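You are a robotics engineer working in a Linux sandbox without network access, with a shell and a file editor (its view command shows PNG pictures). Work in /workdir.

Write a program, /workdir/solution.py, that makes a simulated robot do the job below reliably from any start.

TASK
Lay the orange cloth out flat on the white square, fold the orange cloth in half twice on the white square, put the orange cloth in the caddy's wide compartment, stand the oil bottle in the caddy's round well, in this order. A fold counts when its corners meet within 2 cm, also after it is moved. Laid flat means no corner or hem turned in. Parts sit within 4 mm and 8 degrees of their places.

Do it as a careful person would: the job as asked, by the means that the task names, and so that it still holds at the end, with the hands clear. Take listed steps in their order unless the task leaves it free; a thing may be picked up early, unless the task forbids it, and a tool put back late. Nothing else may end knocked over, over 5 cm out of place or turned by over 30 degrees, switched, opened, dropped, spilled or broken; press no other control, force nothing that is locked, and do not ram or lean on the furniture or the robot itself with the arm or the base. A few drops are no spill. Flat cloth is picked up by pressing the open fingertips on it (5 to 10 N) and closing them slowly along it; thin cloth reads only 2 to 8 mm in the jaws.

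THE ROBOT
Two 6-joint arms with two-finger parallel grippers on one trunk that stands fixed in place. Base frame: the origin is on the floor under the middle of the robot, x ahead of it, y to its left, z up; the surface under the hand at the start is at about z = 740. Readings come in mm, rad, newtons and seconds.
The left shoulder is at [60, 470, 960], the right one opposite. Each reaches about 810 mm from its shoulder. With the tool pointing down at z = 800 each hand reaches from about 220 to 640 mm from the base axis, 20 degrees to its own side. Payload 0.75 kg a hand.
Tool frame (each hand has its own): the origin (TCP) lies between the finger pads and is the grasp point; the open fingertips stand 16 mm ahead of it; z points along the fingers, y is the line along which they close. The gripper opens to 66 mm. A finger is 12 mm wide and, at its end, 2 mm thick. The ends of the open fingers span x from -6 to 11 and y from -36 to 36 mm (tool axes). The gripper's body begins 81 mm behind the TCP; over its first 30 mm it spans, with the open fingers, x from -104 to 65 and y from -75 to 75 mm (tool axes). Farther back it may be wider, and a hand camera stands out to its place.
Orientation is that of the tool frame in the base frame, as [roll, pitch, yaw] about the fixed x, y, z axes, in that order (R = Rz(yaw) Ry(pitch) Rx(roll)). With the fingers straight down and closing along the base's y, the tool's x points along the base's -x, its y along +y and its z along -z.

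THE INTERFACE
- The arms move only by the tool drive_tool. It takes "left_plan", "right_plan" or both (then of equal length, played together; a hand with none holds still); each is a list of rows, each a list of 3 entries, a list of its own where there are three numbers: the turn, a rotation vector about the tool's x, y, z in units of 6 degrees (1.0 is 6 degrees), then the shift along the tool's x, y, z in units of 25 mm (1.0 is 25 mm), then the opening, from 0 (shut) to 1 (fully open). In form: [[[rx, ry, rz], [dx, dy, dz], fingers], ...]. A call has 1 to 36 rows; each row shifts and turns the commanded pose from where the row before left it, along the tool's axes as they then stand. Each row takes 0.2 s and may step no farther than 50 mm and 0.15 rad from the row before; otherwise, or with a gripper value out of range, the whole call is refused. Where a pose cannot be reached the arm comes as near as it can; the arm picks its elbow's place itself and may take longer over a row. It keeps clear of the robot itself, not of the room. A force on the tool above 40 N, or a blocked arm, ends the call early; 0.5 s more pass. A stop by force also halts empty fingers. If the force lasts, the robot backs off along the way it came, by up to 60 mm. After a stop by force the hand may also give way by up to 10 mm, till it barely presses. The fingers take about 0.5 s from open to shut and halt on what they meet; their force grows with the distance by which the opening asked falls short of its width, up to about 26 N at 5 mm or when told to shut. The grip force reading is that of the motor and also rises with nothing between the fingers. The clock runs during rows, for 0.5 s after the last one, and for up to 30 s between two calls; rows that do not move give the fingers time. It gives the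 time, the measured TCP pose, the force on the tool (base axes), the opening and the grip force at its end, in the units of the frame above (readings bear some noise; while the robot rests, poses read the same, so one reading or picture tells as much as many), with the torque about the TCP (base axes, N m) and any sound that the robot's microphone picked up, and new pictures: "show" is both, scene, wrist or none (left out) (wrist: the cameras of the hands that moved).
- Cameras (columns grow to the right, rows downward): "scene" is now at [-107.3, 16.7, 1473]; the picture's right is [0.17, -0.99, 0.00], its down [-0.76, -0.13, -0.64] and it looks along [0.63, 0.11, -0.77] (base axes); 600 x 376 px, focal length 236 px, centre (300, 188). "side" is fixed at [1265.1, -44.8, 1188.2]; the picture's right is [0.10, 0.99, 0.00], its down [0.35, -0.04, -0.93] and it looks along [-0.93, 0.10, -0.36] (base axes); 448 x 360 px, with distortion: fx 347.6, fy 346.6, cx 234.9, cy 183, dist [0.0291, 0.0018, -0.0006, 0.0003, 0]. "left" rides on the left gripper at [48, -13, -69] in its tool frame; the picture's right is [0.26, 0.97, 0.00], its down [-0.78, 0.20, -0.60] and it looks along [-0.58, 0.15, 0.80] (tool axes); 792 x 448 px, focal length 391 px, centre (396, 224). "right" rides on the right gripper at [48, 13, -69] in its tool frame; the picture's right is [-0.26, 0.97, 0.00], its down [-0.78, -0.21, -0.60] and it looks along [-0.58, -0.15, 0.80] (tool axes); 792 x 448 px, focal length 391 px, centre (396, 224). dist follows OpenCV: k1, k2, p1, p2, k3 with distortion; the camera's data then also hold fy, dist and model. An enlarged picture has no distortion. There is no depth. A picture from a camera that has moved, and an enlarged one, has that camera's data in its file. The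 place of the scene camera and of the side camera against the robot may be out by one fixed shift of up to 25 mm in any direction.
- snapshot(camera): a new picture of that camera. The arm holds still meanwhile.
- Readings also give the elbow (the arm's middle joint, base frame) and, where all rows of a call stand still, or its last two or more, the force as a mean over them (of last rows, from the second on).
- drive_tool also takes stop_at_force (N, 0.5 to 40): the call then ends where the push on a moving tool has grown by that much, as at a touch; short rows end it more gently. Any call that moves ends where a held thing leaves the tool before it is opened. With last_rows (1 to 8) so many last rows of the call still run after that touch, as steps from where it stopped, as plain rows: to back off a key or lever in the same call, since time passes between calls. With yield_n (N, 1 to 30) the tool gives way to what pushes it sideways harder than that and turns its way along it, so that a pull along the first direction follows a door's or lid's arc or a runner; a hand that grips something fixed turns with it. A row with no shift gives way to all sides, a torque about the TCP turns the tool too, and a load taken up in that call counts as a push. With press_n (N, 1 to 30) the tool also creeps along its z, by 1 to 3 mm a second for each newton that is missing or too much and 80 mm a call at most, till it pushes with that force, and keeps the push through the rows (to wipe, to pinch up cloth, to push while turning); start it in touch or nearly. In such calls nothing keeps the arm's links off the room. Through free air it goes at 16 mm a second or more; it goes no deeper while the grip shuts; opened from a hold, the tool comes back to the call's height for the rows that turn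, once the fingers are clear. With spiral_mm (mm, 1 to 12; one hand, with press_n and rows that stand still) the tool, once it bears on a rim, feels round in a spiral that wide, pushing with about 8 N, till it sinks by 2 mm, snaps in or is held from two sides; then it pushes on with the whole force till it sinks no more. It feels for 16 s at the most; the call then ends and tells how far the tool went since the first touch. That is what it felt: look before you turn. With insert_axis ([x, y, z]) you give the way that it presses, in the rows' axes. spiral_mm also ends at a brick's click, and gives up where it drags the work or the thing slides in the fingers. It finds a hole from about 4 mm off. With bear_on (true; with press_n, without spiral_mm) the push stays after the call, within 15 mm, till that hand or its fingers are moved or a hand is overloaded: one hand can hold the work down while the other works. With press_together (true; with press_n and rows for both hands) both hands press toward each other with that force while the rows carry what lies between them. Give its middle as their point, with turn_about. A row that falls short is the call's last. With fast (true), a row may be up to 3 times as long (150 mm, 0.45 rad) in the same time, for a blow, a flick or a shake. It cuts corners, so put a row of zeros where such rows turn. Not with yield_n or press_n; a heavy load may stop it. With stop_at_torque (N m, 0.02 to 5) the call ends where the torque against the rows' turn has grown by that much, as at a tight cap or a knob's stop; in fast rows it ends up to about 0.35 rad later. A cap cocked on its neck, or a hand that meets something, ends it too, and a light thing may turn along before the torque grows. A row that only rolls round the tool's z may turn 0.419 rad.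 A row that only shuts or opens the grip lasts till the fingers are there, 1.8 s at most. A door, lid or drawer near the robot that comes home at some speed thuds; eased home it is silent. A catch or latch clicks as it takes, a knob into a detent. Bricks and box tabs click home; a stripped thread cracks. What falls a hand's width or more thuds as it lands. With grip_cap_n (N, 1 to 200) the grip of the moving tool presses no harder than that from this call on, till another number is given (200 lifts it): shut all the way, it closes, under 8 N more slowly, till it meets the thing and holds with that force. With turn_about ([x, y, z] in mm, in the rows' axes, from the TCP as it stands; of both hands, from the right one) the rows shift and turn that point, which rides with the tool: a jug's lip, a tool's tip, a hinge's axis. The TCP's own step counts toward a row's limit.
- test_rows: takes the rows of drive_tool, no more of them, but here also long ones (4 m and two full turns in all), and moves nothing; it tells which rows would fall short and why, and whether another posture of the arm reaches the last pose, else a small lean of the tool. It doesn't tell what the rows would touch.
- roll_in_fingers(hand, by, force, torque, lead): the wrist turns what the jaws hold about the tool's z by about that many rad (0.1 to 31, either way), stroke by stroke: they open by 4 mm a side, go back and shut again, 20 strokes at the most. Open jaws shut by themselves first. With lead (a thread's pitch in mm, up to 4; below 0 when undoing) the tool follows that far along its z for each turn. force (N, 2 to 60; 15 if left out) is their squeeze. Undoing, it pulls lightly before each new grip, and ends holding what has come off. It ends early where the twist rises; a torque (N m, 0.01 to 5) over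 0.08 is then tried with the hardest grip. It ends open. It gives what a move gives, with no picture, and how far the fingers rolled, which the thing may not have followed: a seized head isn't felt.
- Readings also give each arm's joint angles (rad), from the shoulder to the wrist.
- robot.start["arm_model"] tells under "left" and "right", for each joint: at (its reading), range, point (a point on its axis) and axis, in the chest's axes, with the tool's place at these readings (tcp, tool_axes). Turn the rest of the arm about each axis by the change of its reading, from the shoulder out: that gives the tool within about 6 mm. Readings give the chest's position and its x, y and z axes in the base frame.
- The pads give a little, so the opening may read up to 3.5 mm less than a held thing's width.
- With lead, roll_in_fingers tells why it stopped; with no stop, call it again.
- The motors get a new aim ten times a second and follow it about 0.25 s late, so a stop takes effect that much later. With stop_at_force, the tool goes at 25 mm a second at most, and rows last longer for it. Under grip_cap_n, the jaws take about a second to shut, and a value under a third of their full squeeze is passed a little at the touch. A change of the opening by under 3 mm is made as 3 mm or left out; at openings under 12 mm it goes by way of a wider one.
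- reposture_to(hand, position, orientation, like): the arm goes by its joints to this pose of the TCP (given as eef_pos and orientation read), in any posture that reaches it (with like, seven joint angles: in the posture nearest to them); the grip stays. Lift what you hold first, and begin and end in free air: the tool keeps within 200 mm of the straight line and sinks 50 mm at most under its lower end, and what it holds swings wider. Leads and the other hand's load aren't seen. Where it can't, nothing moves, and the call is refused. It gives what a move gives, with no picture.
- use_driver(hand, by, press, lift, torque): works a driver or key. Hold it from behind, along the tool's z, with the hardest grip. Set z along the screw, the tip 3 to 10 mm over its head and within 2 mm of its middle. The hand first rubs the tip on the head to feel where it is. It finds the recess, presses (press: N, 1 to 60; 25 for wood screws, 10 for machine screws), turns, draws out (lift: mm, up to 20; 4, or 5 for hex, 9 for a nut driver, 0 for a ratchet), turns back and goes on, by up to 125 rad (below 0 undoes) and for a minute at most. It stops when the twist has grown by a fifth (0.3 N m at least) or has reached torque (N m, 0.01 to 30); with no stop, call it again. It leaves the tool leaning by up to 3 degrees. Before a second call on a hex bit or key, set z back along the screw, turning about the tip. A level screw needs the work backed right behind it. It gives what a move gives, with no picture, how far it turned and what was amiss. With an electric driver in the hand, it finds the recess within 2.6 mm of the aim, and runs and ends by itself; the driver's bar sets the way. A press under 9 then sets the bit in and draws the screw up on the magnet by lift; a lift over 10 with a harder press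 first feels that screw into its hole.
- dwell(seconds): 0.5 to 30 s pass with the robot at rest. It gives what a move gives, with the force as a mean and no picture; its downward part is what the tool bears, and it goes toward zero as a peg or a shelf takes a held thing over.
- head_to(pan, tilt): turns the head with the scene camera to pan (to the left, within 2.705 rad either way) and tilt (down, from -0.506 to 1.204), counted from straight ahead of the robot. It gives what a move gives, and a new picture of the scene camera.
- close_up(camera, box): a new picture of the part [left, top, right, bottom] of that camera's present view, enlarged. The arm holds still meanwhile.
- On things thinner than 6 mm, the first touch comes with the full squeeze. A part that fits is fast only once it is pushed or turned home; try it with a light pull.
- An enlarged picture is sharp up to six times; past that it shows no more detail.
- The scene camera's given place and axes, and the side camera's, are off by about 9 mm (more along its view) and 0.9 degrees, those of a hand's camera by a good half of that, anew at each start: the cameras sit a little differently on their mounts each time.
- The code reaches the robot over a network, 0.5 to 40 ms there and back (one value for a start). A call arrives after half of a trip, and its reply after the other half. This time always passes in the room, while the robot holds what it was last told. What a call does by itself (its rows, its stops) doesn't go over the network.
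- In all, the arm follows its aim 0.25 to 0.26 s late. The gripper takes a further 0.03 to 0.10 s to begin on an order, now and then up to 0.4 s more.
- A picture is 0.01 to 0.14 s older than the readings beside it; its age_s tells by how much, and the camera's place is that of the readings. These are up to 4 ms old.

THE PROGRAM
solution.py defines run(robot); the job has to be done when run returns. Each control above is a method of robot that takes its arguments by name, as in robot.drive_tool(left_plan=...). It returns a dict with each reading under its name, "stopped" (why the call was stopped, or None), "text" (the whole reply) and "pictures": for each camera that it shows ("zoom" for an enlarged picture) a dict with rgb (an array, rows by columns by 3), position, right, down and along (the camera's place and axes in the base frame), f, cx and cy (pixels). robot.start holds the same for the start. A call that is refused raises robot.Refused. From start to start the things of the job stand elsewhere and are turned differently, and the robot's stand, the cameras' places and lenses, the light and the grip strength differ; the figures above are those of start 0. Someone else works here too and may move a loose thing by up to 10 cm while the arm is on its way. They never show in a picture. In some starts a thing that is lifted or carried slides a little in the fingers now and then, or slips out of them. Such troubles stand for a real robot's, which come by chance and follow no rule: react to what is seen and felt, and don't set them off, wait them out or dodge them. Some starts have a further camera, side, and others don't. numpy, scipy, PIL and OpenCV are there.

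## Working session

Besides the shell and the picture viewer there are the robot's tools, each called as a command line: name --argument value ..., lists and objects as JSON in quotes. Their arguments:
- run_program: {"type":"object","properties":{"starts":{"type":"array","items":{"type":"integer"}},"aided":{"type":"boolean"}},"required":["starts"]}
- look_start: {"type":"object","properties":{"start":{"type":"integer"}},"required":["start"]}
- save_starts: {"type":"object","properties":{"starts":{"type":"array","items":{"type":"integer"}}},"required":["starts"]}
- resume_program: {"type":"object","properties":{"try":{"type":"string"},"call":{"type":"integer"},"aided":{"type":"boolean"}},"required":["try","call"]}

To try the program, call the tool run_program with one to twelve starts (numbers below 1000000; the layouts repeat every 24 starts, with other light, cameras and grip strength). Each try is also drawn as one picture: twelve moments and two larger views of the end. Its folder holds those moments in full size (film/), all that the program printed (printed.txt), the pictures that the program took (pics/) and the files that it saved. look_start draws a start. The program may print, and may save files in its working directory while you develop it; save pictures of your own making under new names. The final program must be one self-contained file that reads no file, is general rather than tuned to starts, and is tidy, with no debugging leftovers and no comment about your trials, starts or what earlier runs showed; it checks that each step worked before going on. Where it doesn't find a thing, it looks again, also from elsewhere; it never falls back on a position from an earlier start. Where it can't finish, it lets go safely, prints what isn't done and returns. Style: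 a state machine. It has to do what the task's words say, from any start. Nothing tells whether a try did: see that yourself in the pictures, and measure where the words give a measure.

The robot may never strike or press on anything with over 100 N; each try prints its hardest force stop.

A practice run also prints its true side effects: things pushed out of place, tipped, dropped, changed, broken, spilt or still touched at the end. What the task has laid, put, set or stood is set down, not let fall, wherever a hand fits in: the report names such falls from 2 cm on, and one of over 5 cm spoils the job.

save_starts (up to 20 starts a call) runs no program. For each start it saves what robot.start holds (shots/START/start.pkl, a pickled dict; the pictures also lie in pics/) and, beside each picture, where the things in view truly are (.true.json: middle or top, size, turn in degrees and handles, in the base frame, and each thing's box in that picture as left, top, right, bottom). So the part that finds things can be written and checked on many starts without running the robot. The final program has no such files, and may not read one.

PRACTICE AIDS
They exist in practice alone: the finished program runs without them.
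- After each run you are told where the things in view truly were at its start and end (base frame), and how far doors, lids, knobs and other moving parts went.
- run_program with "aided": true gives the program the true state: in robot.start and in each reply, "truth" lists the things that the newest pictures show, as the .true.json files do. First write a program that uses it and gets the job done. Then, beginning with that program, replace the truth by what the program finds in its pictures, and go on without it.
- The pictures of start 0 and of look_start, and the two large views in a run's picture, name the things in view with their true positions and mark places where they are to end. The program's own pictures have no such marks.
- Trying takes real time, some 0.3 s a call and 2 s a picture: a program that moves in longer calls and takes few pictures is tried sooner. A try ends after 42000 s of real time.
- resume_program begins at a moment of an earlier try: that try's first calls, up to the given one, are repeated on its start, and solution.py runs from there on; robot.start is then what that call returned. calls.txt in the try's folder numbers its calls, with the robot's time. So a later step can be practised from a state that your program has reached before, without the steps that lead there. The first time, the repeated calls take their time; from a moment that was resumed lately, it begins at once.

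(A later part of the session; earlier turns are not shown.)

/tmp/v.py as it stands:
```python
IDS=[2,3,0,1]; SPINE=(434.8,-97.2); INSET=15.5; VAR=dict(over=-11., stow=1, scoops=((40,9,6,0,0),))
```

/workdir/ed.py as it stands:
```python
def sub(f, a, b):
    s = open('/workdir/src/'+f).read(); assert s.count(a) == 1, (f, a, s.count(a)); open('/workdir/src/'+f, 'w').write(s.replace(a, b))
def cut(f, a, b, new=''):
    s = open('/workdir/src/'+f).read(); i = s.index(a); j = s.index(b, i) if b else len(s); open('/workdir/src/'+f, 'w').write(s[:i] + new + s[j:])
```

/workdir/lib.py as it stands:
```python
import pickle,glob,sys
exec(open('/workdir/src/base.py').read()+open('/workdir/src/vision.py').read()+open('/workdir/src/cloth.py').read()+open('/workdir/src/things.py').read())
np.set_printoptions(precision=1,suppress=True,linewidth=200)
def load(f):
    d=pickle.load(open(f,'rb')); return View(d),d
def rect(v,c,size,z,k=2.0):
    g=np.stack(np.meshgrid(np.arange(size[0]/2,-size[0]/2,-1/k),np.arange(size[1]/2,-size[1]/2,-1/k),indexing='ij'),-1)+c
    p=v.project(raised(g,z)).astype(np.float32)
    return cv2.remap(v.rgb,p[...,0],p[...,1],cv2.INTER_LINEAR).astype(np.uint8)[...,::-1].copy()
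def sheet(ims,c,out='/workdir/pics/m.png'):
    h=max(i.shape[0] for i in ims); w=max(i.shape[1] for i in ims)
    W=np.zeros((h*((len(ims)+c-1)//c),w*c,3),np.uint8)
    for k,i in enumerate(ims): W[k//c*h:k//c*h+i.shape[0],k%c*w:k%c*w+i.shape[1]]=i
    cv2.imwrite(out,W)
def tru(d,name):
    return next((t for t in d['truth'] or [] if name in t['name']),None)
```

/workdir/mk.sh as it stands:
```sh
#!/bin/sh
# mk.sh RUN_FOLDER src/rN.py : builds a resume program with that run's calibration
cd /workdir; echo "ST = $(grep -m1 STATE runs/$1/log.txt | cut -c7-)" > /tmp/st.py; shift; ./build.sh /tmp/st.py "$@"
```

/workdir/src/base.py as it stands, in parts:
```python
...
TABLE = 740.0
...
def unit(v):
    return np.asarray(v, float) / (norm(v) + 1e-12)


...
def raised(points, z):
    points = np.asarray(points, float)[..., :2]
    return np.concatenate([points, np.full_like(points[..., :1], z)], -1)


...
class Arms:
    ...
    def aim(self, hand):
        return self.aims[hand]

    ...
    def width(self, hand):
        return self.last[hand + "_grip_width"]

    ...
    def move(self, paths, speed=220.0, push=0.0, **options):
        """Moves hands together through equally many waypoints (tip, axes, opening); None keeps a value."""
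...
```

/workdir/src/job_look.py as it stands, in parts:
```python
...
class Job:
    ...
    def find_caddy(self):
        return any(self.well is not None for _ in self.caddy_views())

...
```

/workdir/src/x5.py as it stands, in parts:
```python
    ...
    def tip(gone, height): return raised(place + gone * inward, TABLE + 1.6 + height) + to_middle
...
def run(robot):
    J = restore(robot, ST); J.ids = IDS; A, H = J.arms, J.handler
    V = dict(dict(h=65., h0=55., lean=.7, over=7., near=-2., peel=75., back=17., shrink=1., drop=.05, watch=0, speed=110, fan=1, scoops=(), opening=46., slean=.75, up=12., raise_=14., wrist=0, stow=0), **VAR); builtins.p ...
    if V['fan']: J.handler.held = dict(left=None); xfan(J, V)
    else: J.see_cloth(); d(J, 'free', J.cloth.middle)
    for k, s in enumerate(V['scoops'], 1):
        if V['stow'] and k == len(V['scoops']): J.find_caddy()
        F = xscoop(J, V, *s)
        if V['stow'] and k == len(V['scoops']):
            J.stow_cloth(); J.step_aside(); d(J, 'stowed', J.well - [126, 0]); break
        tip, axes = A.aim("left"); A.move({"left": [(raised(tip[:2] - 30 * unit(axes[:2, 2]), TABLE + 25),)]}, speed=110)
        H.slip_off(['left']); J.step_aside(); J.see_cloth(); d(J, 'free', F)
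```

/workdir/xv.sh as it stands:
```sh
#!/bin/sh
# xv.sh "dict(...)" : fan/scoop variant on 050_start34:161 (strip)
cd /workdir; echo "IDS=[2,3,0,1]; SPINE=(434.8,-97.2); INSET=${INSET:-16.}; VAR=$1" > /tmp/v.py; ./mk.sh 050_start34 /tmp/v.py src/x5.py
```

```bash
cd /workdir; python3 - <<'EOF'
from ed import *
sub('x5.py',"        if V['stow'] and k == len(V['scoops']): J.find_caddy()\n","        if V['stow'] and k == 1: J.find_caddy()\n")
sub('x5.py',"        if V['stow'] and k == len(V['scoops']):\n","        if V['stow'] and A.width('left') > 3.0:\n")
sub('x5.py',"        tip, axes = A.aim(\"left\"); A.move({\"left\": [(raised(tip[:2] - 30 * unit(axes[:2, 2]), TABLE + 25),)]}, speed=110)\n","")
EOF
INSET=15.5 ./xv.sh "dict(over=-6., stow=1, wrist=1, scoops=((46,9,14,1,2),(40,9,14,4,0),(34,9,14,4,0),(34,9,10,4,0)))"
```

```text
(no output)
```

resume_program --try "050_start34" --call 161 --aided true

```text
start 34: the program ran to its end; ended at 334 s after 72 calls; force stops 0; side effects: none; picture: runs/054_start34/film.png
truly, at the start (base frame, mm): orange cloth middle [535.0, -362.0, 762.0], its own corners [[576.0, -358.0, 741.0], [517.0, -273.0, 741.0], [608.0, -326.0, 783.0], [471.0, -487.0, 741.0]], 22% lying open; white square top [600.0, 10.0, 740.0], turned -90.0 degrees; caddy's wide compartment top [575.0, 340.0, 746.0], turned -90.0 degrees; brown oil bottle middle [597.0, 520.0, 797.0], turned -93.0 degrees
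truly, at the end (base frame, mm): orange cloth middle [496.0, -48.0, 744.0], its own corners [[558.0, -130.0, 742.0], [565.0, -117.0, 748.0], [566.0, -125.0, 741.0], [565.0, -127.0, 742.0]], 27% lying open; white square top [600.0, 10.0, 740.0], turned -90.0 degrees; caddy's wide compartment top [575.0, 340.0, 746.0], turned -90.0 degrees; brown oil bottle middle [597.0, 520.0, 797.0], turned -93.0 degrees
{'over': -6.0, 'stow': 1, 'wrist': 1, 'scoops': ((46, 9, 14, 1, 2), (40, 9, 14, 4, 0), (34, 9, 14, 4, 0), (34, 9, 10, 4, 0))}
strip   Tr [-1, -1, 6] Tl [1, 312, 8] Bl [-2, 316, 0] | Tl-Bl [3, -4, 8] max 317 base [ 567. -122.  741.] w 2.6 tip [434. 175. 749.] z [ 0.  -0.2 -1. ]
held    Tr [-1, -2, 1] Tl [-8, -5, 1] Bl [-2, 7, 7] | Tl-Bl [-6, -12, -6] max 14 base [ 567. -123.  741.] w 2.6 tip [ 432. -101.  754.] z [ 0.7 -0.2 -0.7]
free    Tr [-2, -2, 1] Tl [-8, -5, 1] Bl [-2, 8, 7] | Tl-Bl [-6, -13, -6] max 15 base [ 567. -123.  741.] w 30.1 tip [ 289.  610. 1026.] z [-0. -0. -1.]
scoop 46 9 14 1 2
shut    Tr [-1, -2, 1] Tl [-8, -5, 1] Bl [-2, 8, 7] | Tl-Bl [-6, -13, -6] max 15 base [ 567. -124.  741.] w 2.4 tip [500. -11. 785.] z [ 0.  -0.7 -0.7]
free    Tr [-1, -3, 1] Tl [-8, -5, 1] Bl [-1, 8, 7] | Tl-Bl [-7, -13, -6] max 15 base [ 567. -123.  741.] w 30.1 tip [ 289.  609. 1030.] z [-0.  0. -1.]
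scoop 40 9 14 4 0
shut    Tr [-1, -2, 1] Tl [-8, -4, 1] Bl [-1, 9, 7] | Tl-Bl [-7, -13, -6] max 15 base [ 567. -124.  741.] w 0.0 tip [497.  -4. 779.] z [ 0.  -0.7 -0.7]
free    Tr [-1, -2, 1] Tl [-8, -4, 1] Bl [-1, 9, 7] | Tl-Bl [-7, -13, -6] max 15 base [ 567. -124.  741.] w 29.9 tip [ 287.  609. 1033.] z [-0. -0. -1.]
scoop 34 9 14 4 0
shut    Tr [-1, -2, 1] Tl [-8, -5, 1] Bl [-1, 8, 7] | Tl-Bl [-7, -13, -6] max 15 base [ 567. -124.  741.] w 0.0 tip [496.   1. 777.] z [-0.  -0.7 -0.7]
free    Tr [-1, -2, 1] Tl [-8, -5, 1] Bl [-1, 8, 7] | Tl-Bl [-7, -13, -6] max 15 base [ 567. -124.  741.] w 30.1 tip [ 291.  612. 1029.] z [ 0. -0. -1.]
scoop 34 9 10 4 0
shut    Tr [-1, -2, 1] Tl [-8, -5, 1] Bl [-1, 8, 7] | Tl-Bl [-7, -13, -6] max 15 base [ 567. -124.  741.] w 0.0 tip [496.   3. 774.] z [ 0.  -0.7 -0.7]
free    Tr [-1, -2, 1] Tl [-8, -5, 1] Bl [-1, 8, 7] | Tl-Bl [-7, -13, -6] max 15 base [ 567. -124.  741.] w 29.9 tip [ 289.  608. 1031.] z [ 0. -0. -1.]
```

```bash
cd /workdir; python3 - <<'EOF'
from lib import *
ims=[]
for f in sorted(glob.glob('runs/054_start34/a*_w.jpg'))[:6]+sorted(glob.glob('runs/052_start34/a*_w.jpg'))[:2]:
    im=cv2.imread(f)[40:400,220:680]; ims.append(cv2.resize(im,None,fx=1,fy=1))
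sheet(ims,3)
EOF
grep -n "" runs/054_start34/calls.txt | sed -n '162,190p' | cut -d: -f2 | tr '\n' ';'
```

```text
162 246.0 s reposture_to;163 246.8 s reposture_to;164 246.8 s snapshot;165 250.2 s drive_tool;166 250.2 s close_up;167 250.3 s close_up;168 250.4 s close_up;169 257.6 s drive_tool;170 257.6 s close_up;171 259.3 s drive_tool;172 263.6 s drive_tool;173 263.6 s close_up;174 263.7 s close_up;175 263.8 s close_up;176 263.8 s close_up;177 263.8 s close_up;178 268.2 s drive_tool;179 269.4 s drive_tool;180 270.7 s drive_tool;181 271.4 s drive_tool;182 272.3 s drive_tool;183 273.0 s drive_tool;184 275.0 s drive_tool;185 275.7 s drive_tool;186 275.7 s close_up;187 277.5 s drive_tool;188 281.2 s drive_tool;189 281.2 s close_up;190 281.3 s close_up;
```

View /workdir/pics/m.png

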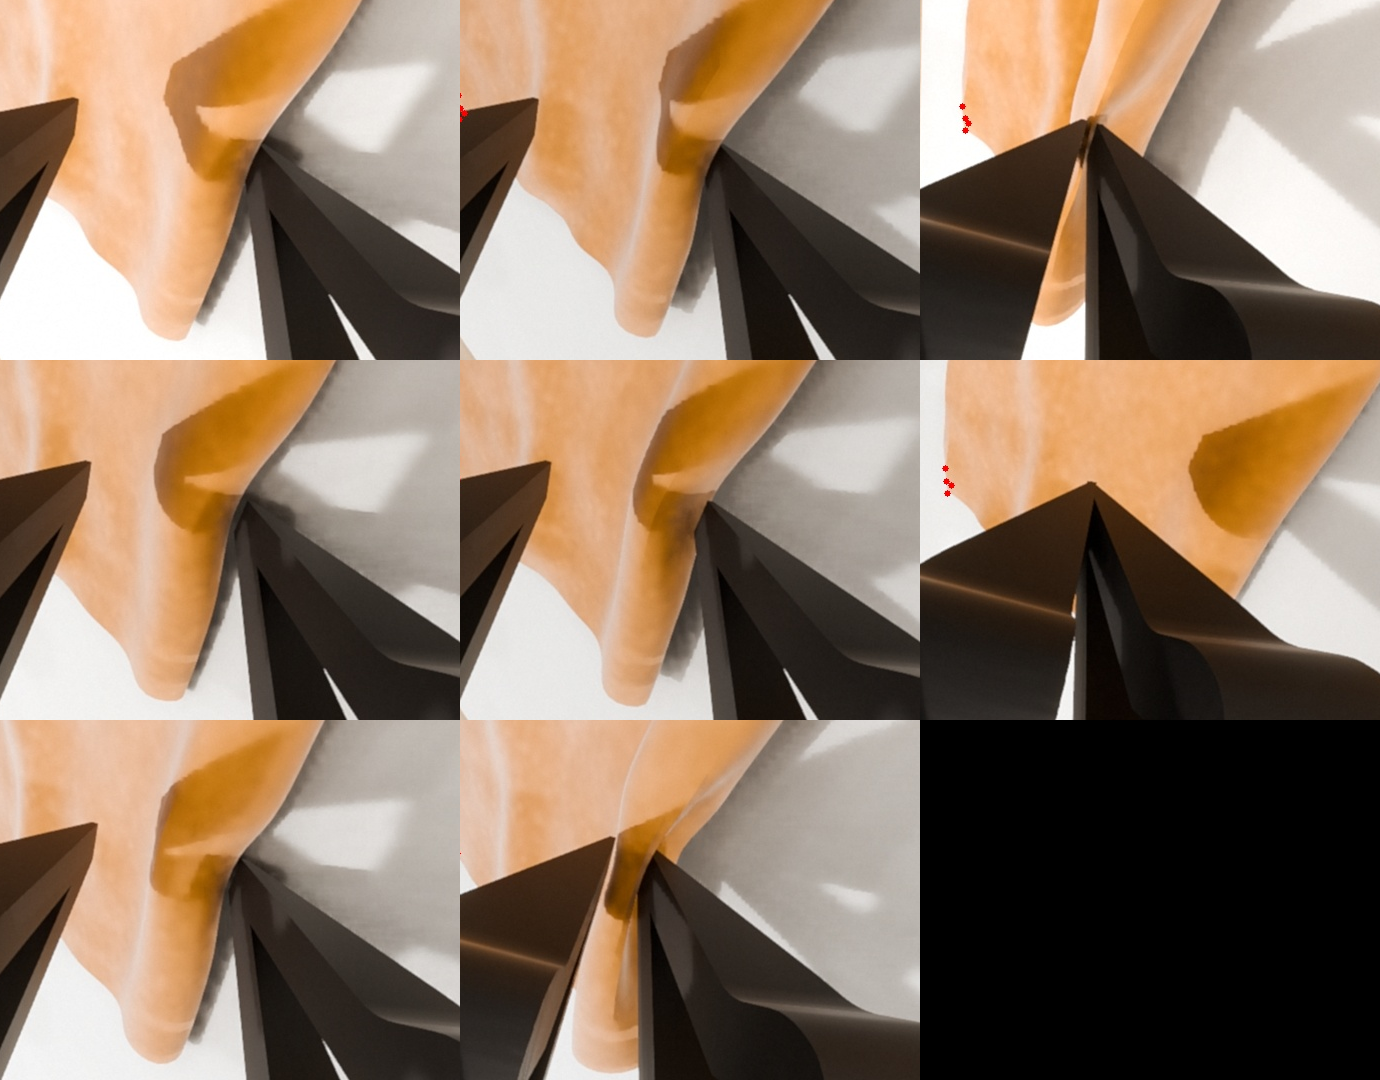

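```bash
cd /workdir && ls && wc -l src/*.py
```

```text
__pycache__
an1.py
an10.py
an11.py
an12.py
an13.py
an14.py
an15.py
an16.py
an17.py
an2.py
an28.py
an29.py
an3.py
an30.py
an31.py
an32.py
an33.py
an34.py
an35.py
an36.py
an37.py
an38.py
an39.py
an4.py
an40.py
an41.py
an42.py
an43.py
an44.py
an45.py
an46.py
an47.py
an48.py
an49.py
an5.py
an50.py
an51.py
an6.py
an7.py
an8.py
an9.py
build.sh
cm.py
ed.py
final.sh
fm.sh
fv.sh
lib.py
mk.sh
mont.py
ms.sh
old
pics
pv.sh
pz.py
runs
seq.sh
shots
sl.sh
solution.py
src
start0
sur
t1.py
t2.py
tips.pkl
v.sh
vz.py
xv.sh
zs.sh
   330 src/base.py
   179 src/cloth.py
    19 src/e1.py
    36 src/e2.py
    80 src/e3.py
   102 src/e4.py
    25 src/exp_common.py
    53 src/grip.py
   325 src/handling.py
   120 src/job_bottle.py
   260 src/job_flat.py
    86 src/job_fold.py
   161 src/job_look.py
     4 src/main.py
    51 src/r10.py
    33 src/r11.py
    22 src/r12.py
    19 src/r13.py
    33 src/r14.py
    11 src/r15.py
     7 src/r16.py
     2 src/r17.py
    21 src/r18.py
     2 src/r19.py
     2 src/r20.py
     7 src/r21.py
     6 src/r22.py
    14 src/r23.py
    13 src/r24.py
    20 src/r25.py
    41 src/r26.py
    14 src/r27.py
    21 src/r28.py
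     5 src/r29.py
    63 src/r3.py
    15 src/r30.py
     8 src/r31.py
     6 src/r32.py
     6 src/r33.py
    10 src/r34.py
    26 src/r35.py
    25 src/r36.py
    10 src/r37.py
     8 src/r38.py
     5 src/r39.py
    85 src/r4.py
    47 src/r5.py
    31 src/r6.py
    72 src/r7.py
    24 src/r8.py
    18 src/r9.py
    99 src/things.py
   231 src/vision.py
   141 src/x1.py
    11 src/x2.py
    49 src/x3.py
    57 src/x4.py
    55 src/x5.py
  3226 total
```

```bash
cd /workdir && cat src/base.py && cat final.sh build.sh ed.py
```

```text
"""Lay a cloth flat, fold it twice, put it in a caddy and stand a bottle in the caddy's well.

Lengths are in mm and angles in rad, in the base frame. A pose is (tip, axes): the point between
the fingertips and the tool's axes as columns.
"""
import collections
import copy
import itertools
import re

import cv2
import numpy as np
from scipy import ndimage, optimize
from scipy.spatial.transform import Rotation

HANDS = ("left", "right")
SIDE = {"left": 1.0, "right": -1.0}
OTHER = {"left": "right", "right": "left"}
SHOULDER = {hand: np.array([60.0, 470.0 * SIDE[hand], 960.0]) for hand in HANDS}
UPPER_ARM, FOREARM, WRIST_TO_TIP, TCP_TO_TIP = 305.9, 300.0, 216.0, 16.0
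WRIST_REACH, TIP_REACH = 586.0, 772.0
LOWEST_ELBOW = (302.0, 47.0)
FRICTION = np.array([1.5, 3.3, 5.9, 3.2, 2.8, 3.1]) / 1000
LOADED_FRICTION = np.array([0.0, 9.7, 0.0, 0.0, 0.0, 0.0]) / 1000
SAG = np.array([0.0, 20.2, 12.9, 0.0, 0.0, 0.0]) / 1000
COMPLIANCE = np.array([0.0, 2.2, 3.0, 0.0, 12.0, 0.0]) / 1e6  # rad per N mm
REVERSAL = np.array([1.0, 3.0, 3.0, 3.0, 3.0, 3.0]) / 1000
FULL_OPEN = 66.0
FINGER_CORNERS = np.array([[8.3, -33.8, 0.0], [8.3, 33.8, 0.0]])
STAND_FRONT, STAND_TOP = 208.0, 833.0
UP = np.array([0.0, 0.0, 1.0])

TABLE = 740.0
TABLE_FRONT, TABLE_RIGHT = 300.0, 550.0  # from the middle of the white square
SQUARE = 380.0
CLOTH = 300.0
CADDY_TOP, CADDY_FLOOR = TABLE + 40.0, TABLE + 6.0
COMPARTMENT = np.array([196.0, 190.0])
WELL, WELL_TO_COMPARTMENT = 41.5, 126.5
BOTTLE, BOTTLE_HEIGHT, CAP, CAP_HEIGHT = 40.0, 114.0, 23.5, 16.0


# ---------------------------------------------------------------- geometry

def norm(v):
    return float(np.linalg.norm(v))


def unit(v):
    return np.asarray(v, float) / (norm(v) + 1e-12)


def heading(angle):
    return np.array([np.cos(angle), np.sin(angle)])


def bearing(v):
    return float(np.arctan2(v[1], v[0]))


def wrapped(angle, period=2 * np.pi):
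    return (angle + period / 2) % period - period / 2


def cross2(a, b):
    return a[..., 0] * b[..., 1] - a[..., 1] * b[..., 0]


def turned(points, angle):
    c, s = np.cos(angle), np.sin(angle)
    return np.asarray(points, float) @ np.array([[c, s], [-s, c]])


def raised(points, z):
    points = np.asarray(points, float)[..., :2]
    return np.concatenate([points, np.full_like(points[..., :1], z)], -1)


def rectangle(middle, size, yaw=0.0):
    return middle[:2] + turned(np.array([[-0.5, -0.5], [0.5, -0.5], [0.5, 0.5], [-0.5, 0.5]]) * size, yaw)


def spin(vector):
    return cv2.Rodrigues(np.asarray(vector, float))[0]


def attitude(yaw=0.0, tilt=0.0):
    """Tool axes with the fingers down, leaning by tilt toward the heading yaw; the jaws close level."""
    return spin(UP * yaw) @ spin([0.0, -tilt, 0.0]) @ np.diag([-1.0, 1.0, -1.0])


# ---------------------------------------------------------------- the arms

def radial(hand, point):
    return bearing(np.asarray(point)[:2] - SHOULDER[hand][:2])


def extension(hand, tip, axes):
    """How far the arm is stretched; low poses count for more, since the elbow stays above the shoulder."""
    wrist = tip - WRIST_TO_TIP * axes[:, 2] - SHOULDER[hand]
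    from_elbow = np.hypot(max(norm(wrist[:2]) - LOWEST_ELBOW[0], 0.0), min(wrist[2] - LOWEST_ELBOW[1], 0.0))
    return max(norm(wrist), WRIST_REACH + from_elbow - (FOREARM - 8.0))


def joint_lines(hand, tip, axes):
    """A point on each joint's axis, and the axis, with the elbow up."""
    shoulder, wrist = SHOULDER[hand], tip - WRIST_TO_TIP * axes[:, 2]
    along, length = unit(wrist - shoulder), norm(wrist - shoulder)
    across = unit(np.cross(UP, along))
    foot = (UPPER_ARM ** 2 - FOREARM ** 2 + length ** 2) / (2 * length)
    elbow = shoulder + foot * along + np.sqrt(max(UPPER_ARM ** 2 - foot ** 2, 0.0)) * np.cross(along, across)
    forearm = unit(wrist - elbow)
    return ([shoulder, shoulder, elbow, wrist, wrist, wrist],
            [UP, across, across, forearm, unit(np.cross(forearm, axes[:, 2])), axes[:, 2]])


def wrist_bend(hand, tip, axes):
    """How far the tool is bent from the forearm's line, below zero if upward; at zero the wrist locks."""
    _, lines = joint_lines(hand, tip, axes)
    normal = np.cross(lines[3], axes[:, 2])
    return float(np.sign(normal @ lines[1]) * np.arctan2(norm(normal), lines[3] @ axes[:, 2]))


def wrist_roll(hand, tip, axes):
    """The angle of the last joint, which can't pass half a turn."""
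    bend = joint_lines(hand, tip, axes)[1][4]
    return float(np.arctan2(np.cross(axes[:, 1], bend) @ axes[:, 2], bend @ axes[:, 1]))


def swing_and_twist(hand, before, after):
    """The swing of the tool's z and the twist about it from one pose to another, the way round that the wrist can go."""
    normal = np.cross(before[1][:, 2], after[1][:, 2])
    swing = unit(normal) * np.arctan2(norm(normal), before[1][:, 2] @ after[1][:, 2])
    swung = spin(swing) @ before[1]
    twist = bearing(swung.T @ after[1][:, 0])
    roll = wrist_roll(hand, *before)
    roll += wrapped(wrist_roll(hand, after[0], swung) - roll) - twist
    return swing, twist + 2 * np.pi * np.round(roll / (2 * np.pi))


def displaced(lines, offsets, tip, axes):
    """The pose after each joint has turned by its offset."""
    for point, axis, angle in list(zip(*lines, offsets))[::-1]:
        turn = spin(axis * angle)
        tip, axes = point + turn @ (tip - point), turn @ axes
    return tip, axes


def within_reach(hand, tip, axes):
    """The axes, leant away from the shoulder or toward it just as far as the arm needs."""
    across = raised(heading(radial(hand, tip) + np.pi / 2), 0.0)
    for _ in range(180):
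        if extension(hand, tip, axes) <= WRIST_REACH:
            break
        axes = spin(-0.01 * across) @ axes
    for _ in range(90):
        back = spin(0.01 * across) @ axes
        if wrist_bend(hand, tip, axes) >= 0.3 or extension(hand, tip, back) > WRIST_REACH:
            break
        axes = back
    return axes


def lean_from(partner, place, yaw):
    """The tilt that keeps a hand's body clear of the other hand."""
    if partner is None:
        return 0.0
    toward = partner[:2] - place[:2]
    return float(heading(yaw) @ unit(toward) * np.interp(norm(toward), [220.0, 310.0], [0.45, 0.0]))


def level_attitude(hand, tip, yaw, partner=None):
    """The most upright (yaw, tilt) with level jaws, as near to yaw as the arm reaches; or None."""
    outward = radial(hand, tip)
    wanted = wrapped(yaw - outward, np.pi)
    for share in np.linspace(1.0, 0.0, 11):
        swing = wanted * share
        for tilt in np.arange(max(0.0, lean_from(partner, tip, outward + swing)), 0.81, 0.02):
            if extension(hand, tip, attitude(outward + swing, tilt)) <= WRIST_REACH - 3:
                if abs(np.sin(swing)) * np.sin(tilt) < 0.3:
                    return outward + swing, tilt
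                break
    return None


def joint_turns(lines, before, after):
    """How far each joint turns on a short way between two poses."""
    effect = np.array([np.append(np.cross(axis, after[0] - point), 200 * axis) for point, axis in zip(*lines)]).T
    change = np.append(after[0] - before[0], 200 * Rotation.from_matrix(after[1] @ before[1].T).as_rotvec())
    return np.linalg.solve(effect.T @ effect + 25 * np.eye(6), effect.T @ change)


def levers(lines, place):
    """For each joint, the lever of a downward force at this place."""
    return np.array([axis @ np.cross(place - point, -UP) for point, axis in zip(*lines)])


def joint_lag(lines, tip, axes, trend, push):
    """How far each joint rests from its command: by weight, by friction against its trend (-1 to 1) and by a push down."""
    load = levers(lines, tip - 120 * axes[:, 2]) / 500
    return SAG * load - trend * (FRICTION + LOADED_FRICTION * load) - push * COMPLIANCE * levers(lines, tip)


class Arms:
    """Drives both hands to true poses, allowing for the joints' offsets, sag and friction."""

    def __init__(self, robot):
        self.robot = robot
        self.last = robot.start
        self.offsets = {hand: np.zeros(6) for hand in HANDS}
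        self.trend = {hand: np.zeros(6) for hand in HANDS}
        self.opening = {hand: self.width(hand) if self.width(hand) > 12 else 0.0 for hand in HANDS}
        self.sent, self.aims = {}, {}
        for hand in HANDS:
            self.take_over(hand)

    def take_over(self, hand):
        """Rows are relative to the robot's own command; this makes that command known, as after a stop."""
        tip, axes = self.pose(hand)
        self.trend[hand] = np.zeros(6)
        for retreat in (0.0, 20.0):
            self.aims[hand] = tip + retreat * unit(SHOULDER[hand] - tip), axes
            self.sent[hand] = sent_tip, sent_axes = self.command(hand, self.aims[hand], self.trend[hand], 0.0)
            try:
                self.last = self.robot.reposture_to(
                    hand=hand, position=(sent_tip - TCP_TO_TIP * sent_axes[:, 2]).tolist(),
                    orientation=Rotation.from_matrix(sent_axes).as_euler("xyz").tolist(), like=self.last[hand + "_joint angles"])
                return
            except self.robot.Refused:
                continue
        self.sent[hand], self.aims[hand] = self.reading(hand), self.pose(hand)

    def command(self, hand, pose, trend, push):
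        """What the robot has to be told for the tool to come to rest in this true pose."""
        lines = joint_lines(hand, *pose)
        return displaced(lines, -self.offsets[hand] - joint_lag(lines, *pose, trend, push), *pose)

    def reading(self, hand):
        axes = Rotation.from_euler("xyz", self.last[hand + "_orientation"]).as_matrix()
        return np.array(self.last[hand + "_eef_pos"]) + TCP_TO_TIP * axes[:, 2], axes

    def pose(self, hand):
        reading = self.reading(hand)
        return displaced(joint_lines(hand, *reading), self.offsets[hand], *reading)

    def aim(self, hand):
        return self.aims[hand]

    def miss(self, hand):
        return self.pose(hand)[0] - self.aims[hand][0]

    def width(self, hand):
        return self.last[hand + "_grip_width"]

    def rows(self, hand, track):
        """The rows for a track, the command and trend that they end with, and whether they fell behind."""
        rows, behind = [], False
        (tip, axes), before, trend = self.sent[hand], self.aims[hand], self.trend[hand]
        for *wanted, opening, push in track:
            lines = joint_lines(hand, *wanted)
            trend = np.clip(trend + joint_turns(lines, before, wanted) / REVERSAL, -1, 1)
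            if push:
                trend[1:3] = np.sign(levers(lines, wanted[0])[1:3])
            new_tip, new_axes = self.command(hand, wanted, trend, push)
            shift = axes.T @ (new_tip - TCP_TO_TIP * new_axes[:, 2] - tip + TCP_TO_TIP * axes[:, 2])
            turn = Rotation.from_matrix(axes.T @ new_axes).as_rotvec()
            behind = norm(shift) > 50.0 or norm(turn) > 0.152
            shift = shift * min(1.0, 49.5 / (norm(shift) + 1e-9)) * (norm(shift) > 0.02)
            turn = turn * min(1.0, 0.148 / (norm(turn) + 1e-9)) * (norm(turn) > 1e-4)
            rows.append([(np.degrees(turn) / 6).tolist(), (shift / 25).tolist(),
                         float(np.clip(opening / FULL_OPEN, 0, 1))])
            new_axes = axes @ spin(turn)
            tip, axes = tip + axes @ shift + TCP_TO_TIP * (new_axes[:, 2] - axes[:, 2]), new_axes
            before = wanted
        return rows, (tip, axes), trend, behind

    def play(self, tracks, through_slips=True, **options):
        """Plays a (tip, axes, opening, downward push) for each row and hand. False if something cut it short.

        Thin cloth that settles in the jaws reads like a slip, so the caller checks whether it is really gone.
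        """
        count = len(next(iter(tracks.values())))
        first, spare = 0, 3
        while first < count:
            plans = {hand: self.rows(hand, track[first:first + 36]) for hand, track in tracks.items()}
            if spare and count - first < 36 and any(plan[3] for plan in plans.values()):
                tracks = {hand: track + track[-1:] for hand, track in tracks.items()}
                count, spare = count + 1, spare - 1
                continue
            self.last = self.robot.drive_tool(**{hand + "_plan": plans[hand][0] for hand in plans}, **options)
            stopped = self.last["stopped"] or ""
            cut = bool(stopped) or "out of reach" in self.last["text"]
            for hand, (rows, end, trend, _) in plans.items():
                self.sent[hand], self.trend[hand], self.opening[hand] = end, trend, rows[-1][2] * FULL_OPEN
                self.aims[hand] = tracks[hand][first + len(rows) - 1][:2]
            for hand in HANDS if cut else ():
                self.take_over(hand)
            slip = re.search(r"row (\d+).*left the tool", stopped)
            if cut and not (slip and through_slips):
                return False
            first += int(slip.group(1)) if slip else 36
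        return True

    def move(self, paths, speed=220.0, push=0.0, **options):
        """Moves hands together through equally many waypoints (tip, axes, opening); None keeps a value."""
        now = {hand: (*self.aim(hand), self.opening[hand]) for hand in paths}
        tracks = {hand: [] for hand in paths}
        for points in zip(*paths.values()):
            goals, turns, count = {}, {}, 1.0
            for hand, point in zip(paths, points):
                tip, axes, opening = (old if new is None else new
                                      for old, new in zip(now[hand], (*point, None, None)))
                tip = tip - unit(tip - SHOULDER[hand]) * max(0.0, norm(tip - SHOULDER[hand]) - TIP_REACH)
                goals[hand] = (tip, within_reach(hand, tip, axes), opening)
                turns[hand] = swing_and_twist(hand, now[hand][:2], goals[hand][:2])
                count = max(count, norm(tip - now[hand][0]) / (0.2 * speed), norm(np.append(*turns[hand])) / 0.135)
            for share in np.linspace(0, 1, int(np.ceil(count - 1e-6)) + 1)[1:]:
                for hand in paths:
                    tip = now[hand][0] + share * (goals[hand][0] - now[hand][0])
                    swing, twist = turns[hand]
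                    axes = within_reach(hand, tip, spin(share * swing) @ now[hand][1] @ spin(share * twist * UP))
                    opening = goals[hand][2]
                    if opening > 12:
                        opening = max(12.0, now[hand][2] + share * (opening - now[hand][2]))
                    tracks[hand].append((tip, axes, opening, push))
            now = goals
        return self.play(tracks, **options)

    def rest(self, hands, rows=1, **options):
        return self.play({hand: [(*self.aim(hand), self.opening[hand], 0.0)] * rows for hand in hands}, **options)
#!/bin/sh
cd /workdir; cat src/base.py src/vision.py src/cloth.py src/things.py src/handling.py src/grip.py src/job_look.py src/job_flat.py src/job_fold.py src/job_bottle.py src/main.py > solution.py; python3 -m py_compile solution.py
#!/bin/sh
cd /workdir; cat src/base.py src/vision.py src/cloth.py src/things.py src/handling.py src/grip.py src/job_look.py src/job_flat.py src/job_fold.py src/job_bottle.py src/exp_common.py src/e4.py "$@" > solution.py; python3 -m py_compile solution.py
def sub(f, a, b):
    s = open('/workdir/src/'+f).read(); assert s.count(a) == 1, (f, a, s.count(a)); open('/workdir/src/'+f, 'w').write(s.replace(a, b))
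def cut(f, a, b, new=''):
    s = open('/workdir/src/'+f).read(); i = s.index(a); j = s.index(b, i) if b else len(s); open('/workdir/src/'+f, 'w').write(s[:i] + new + s[j:])
```

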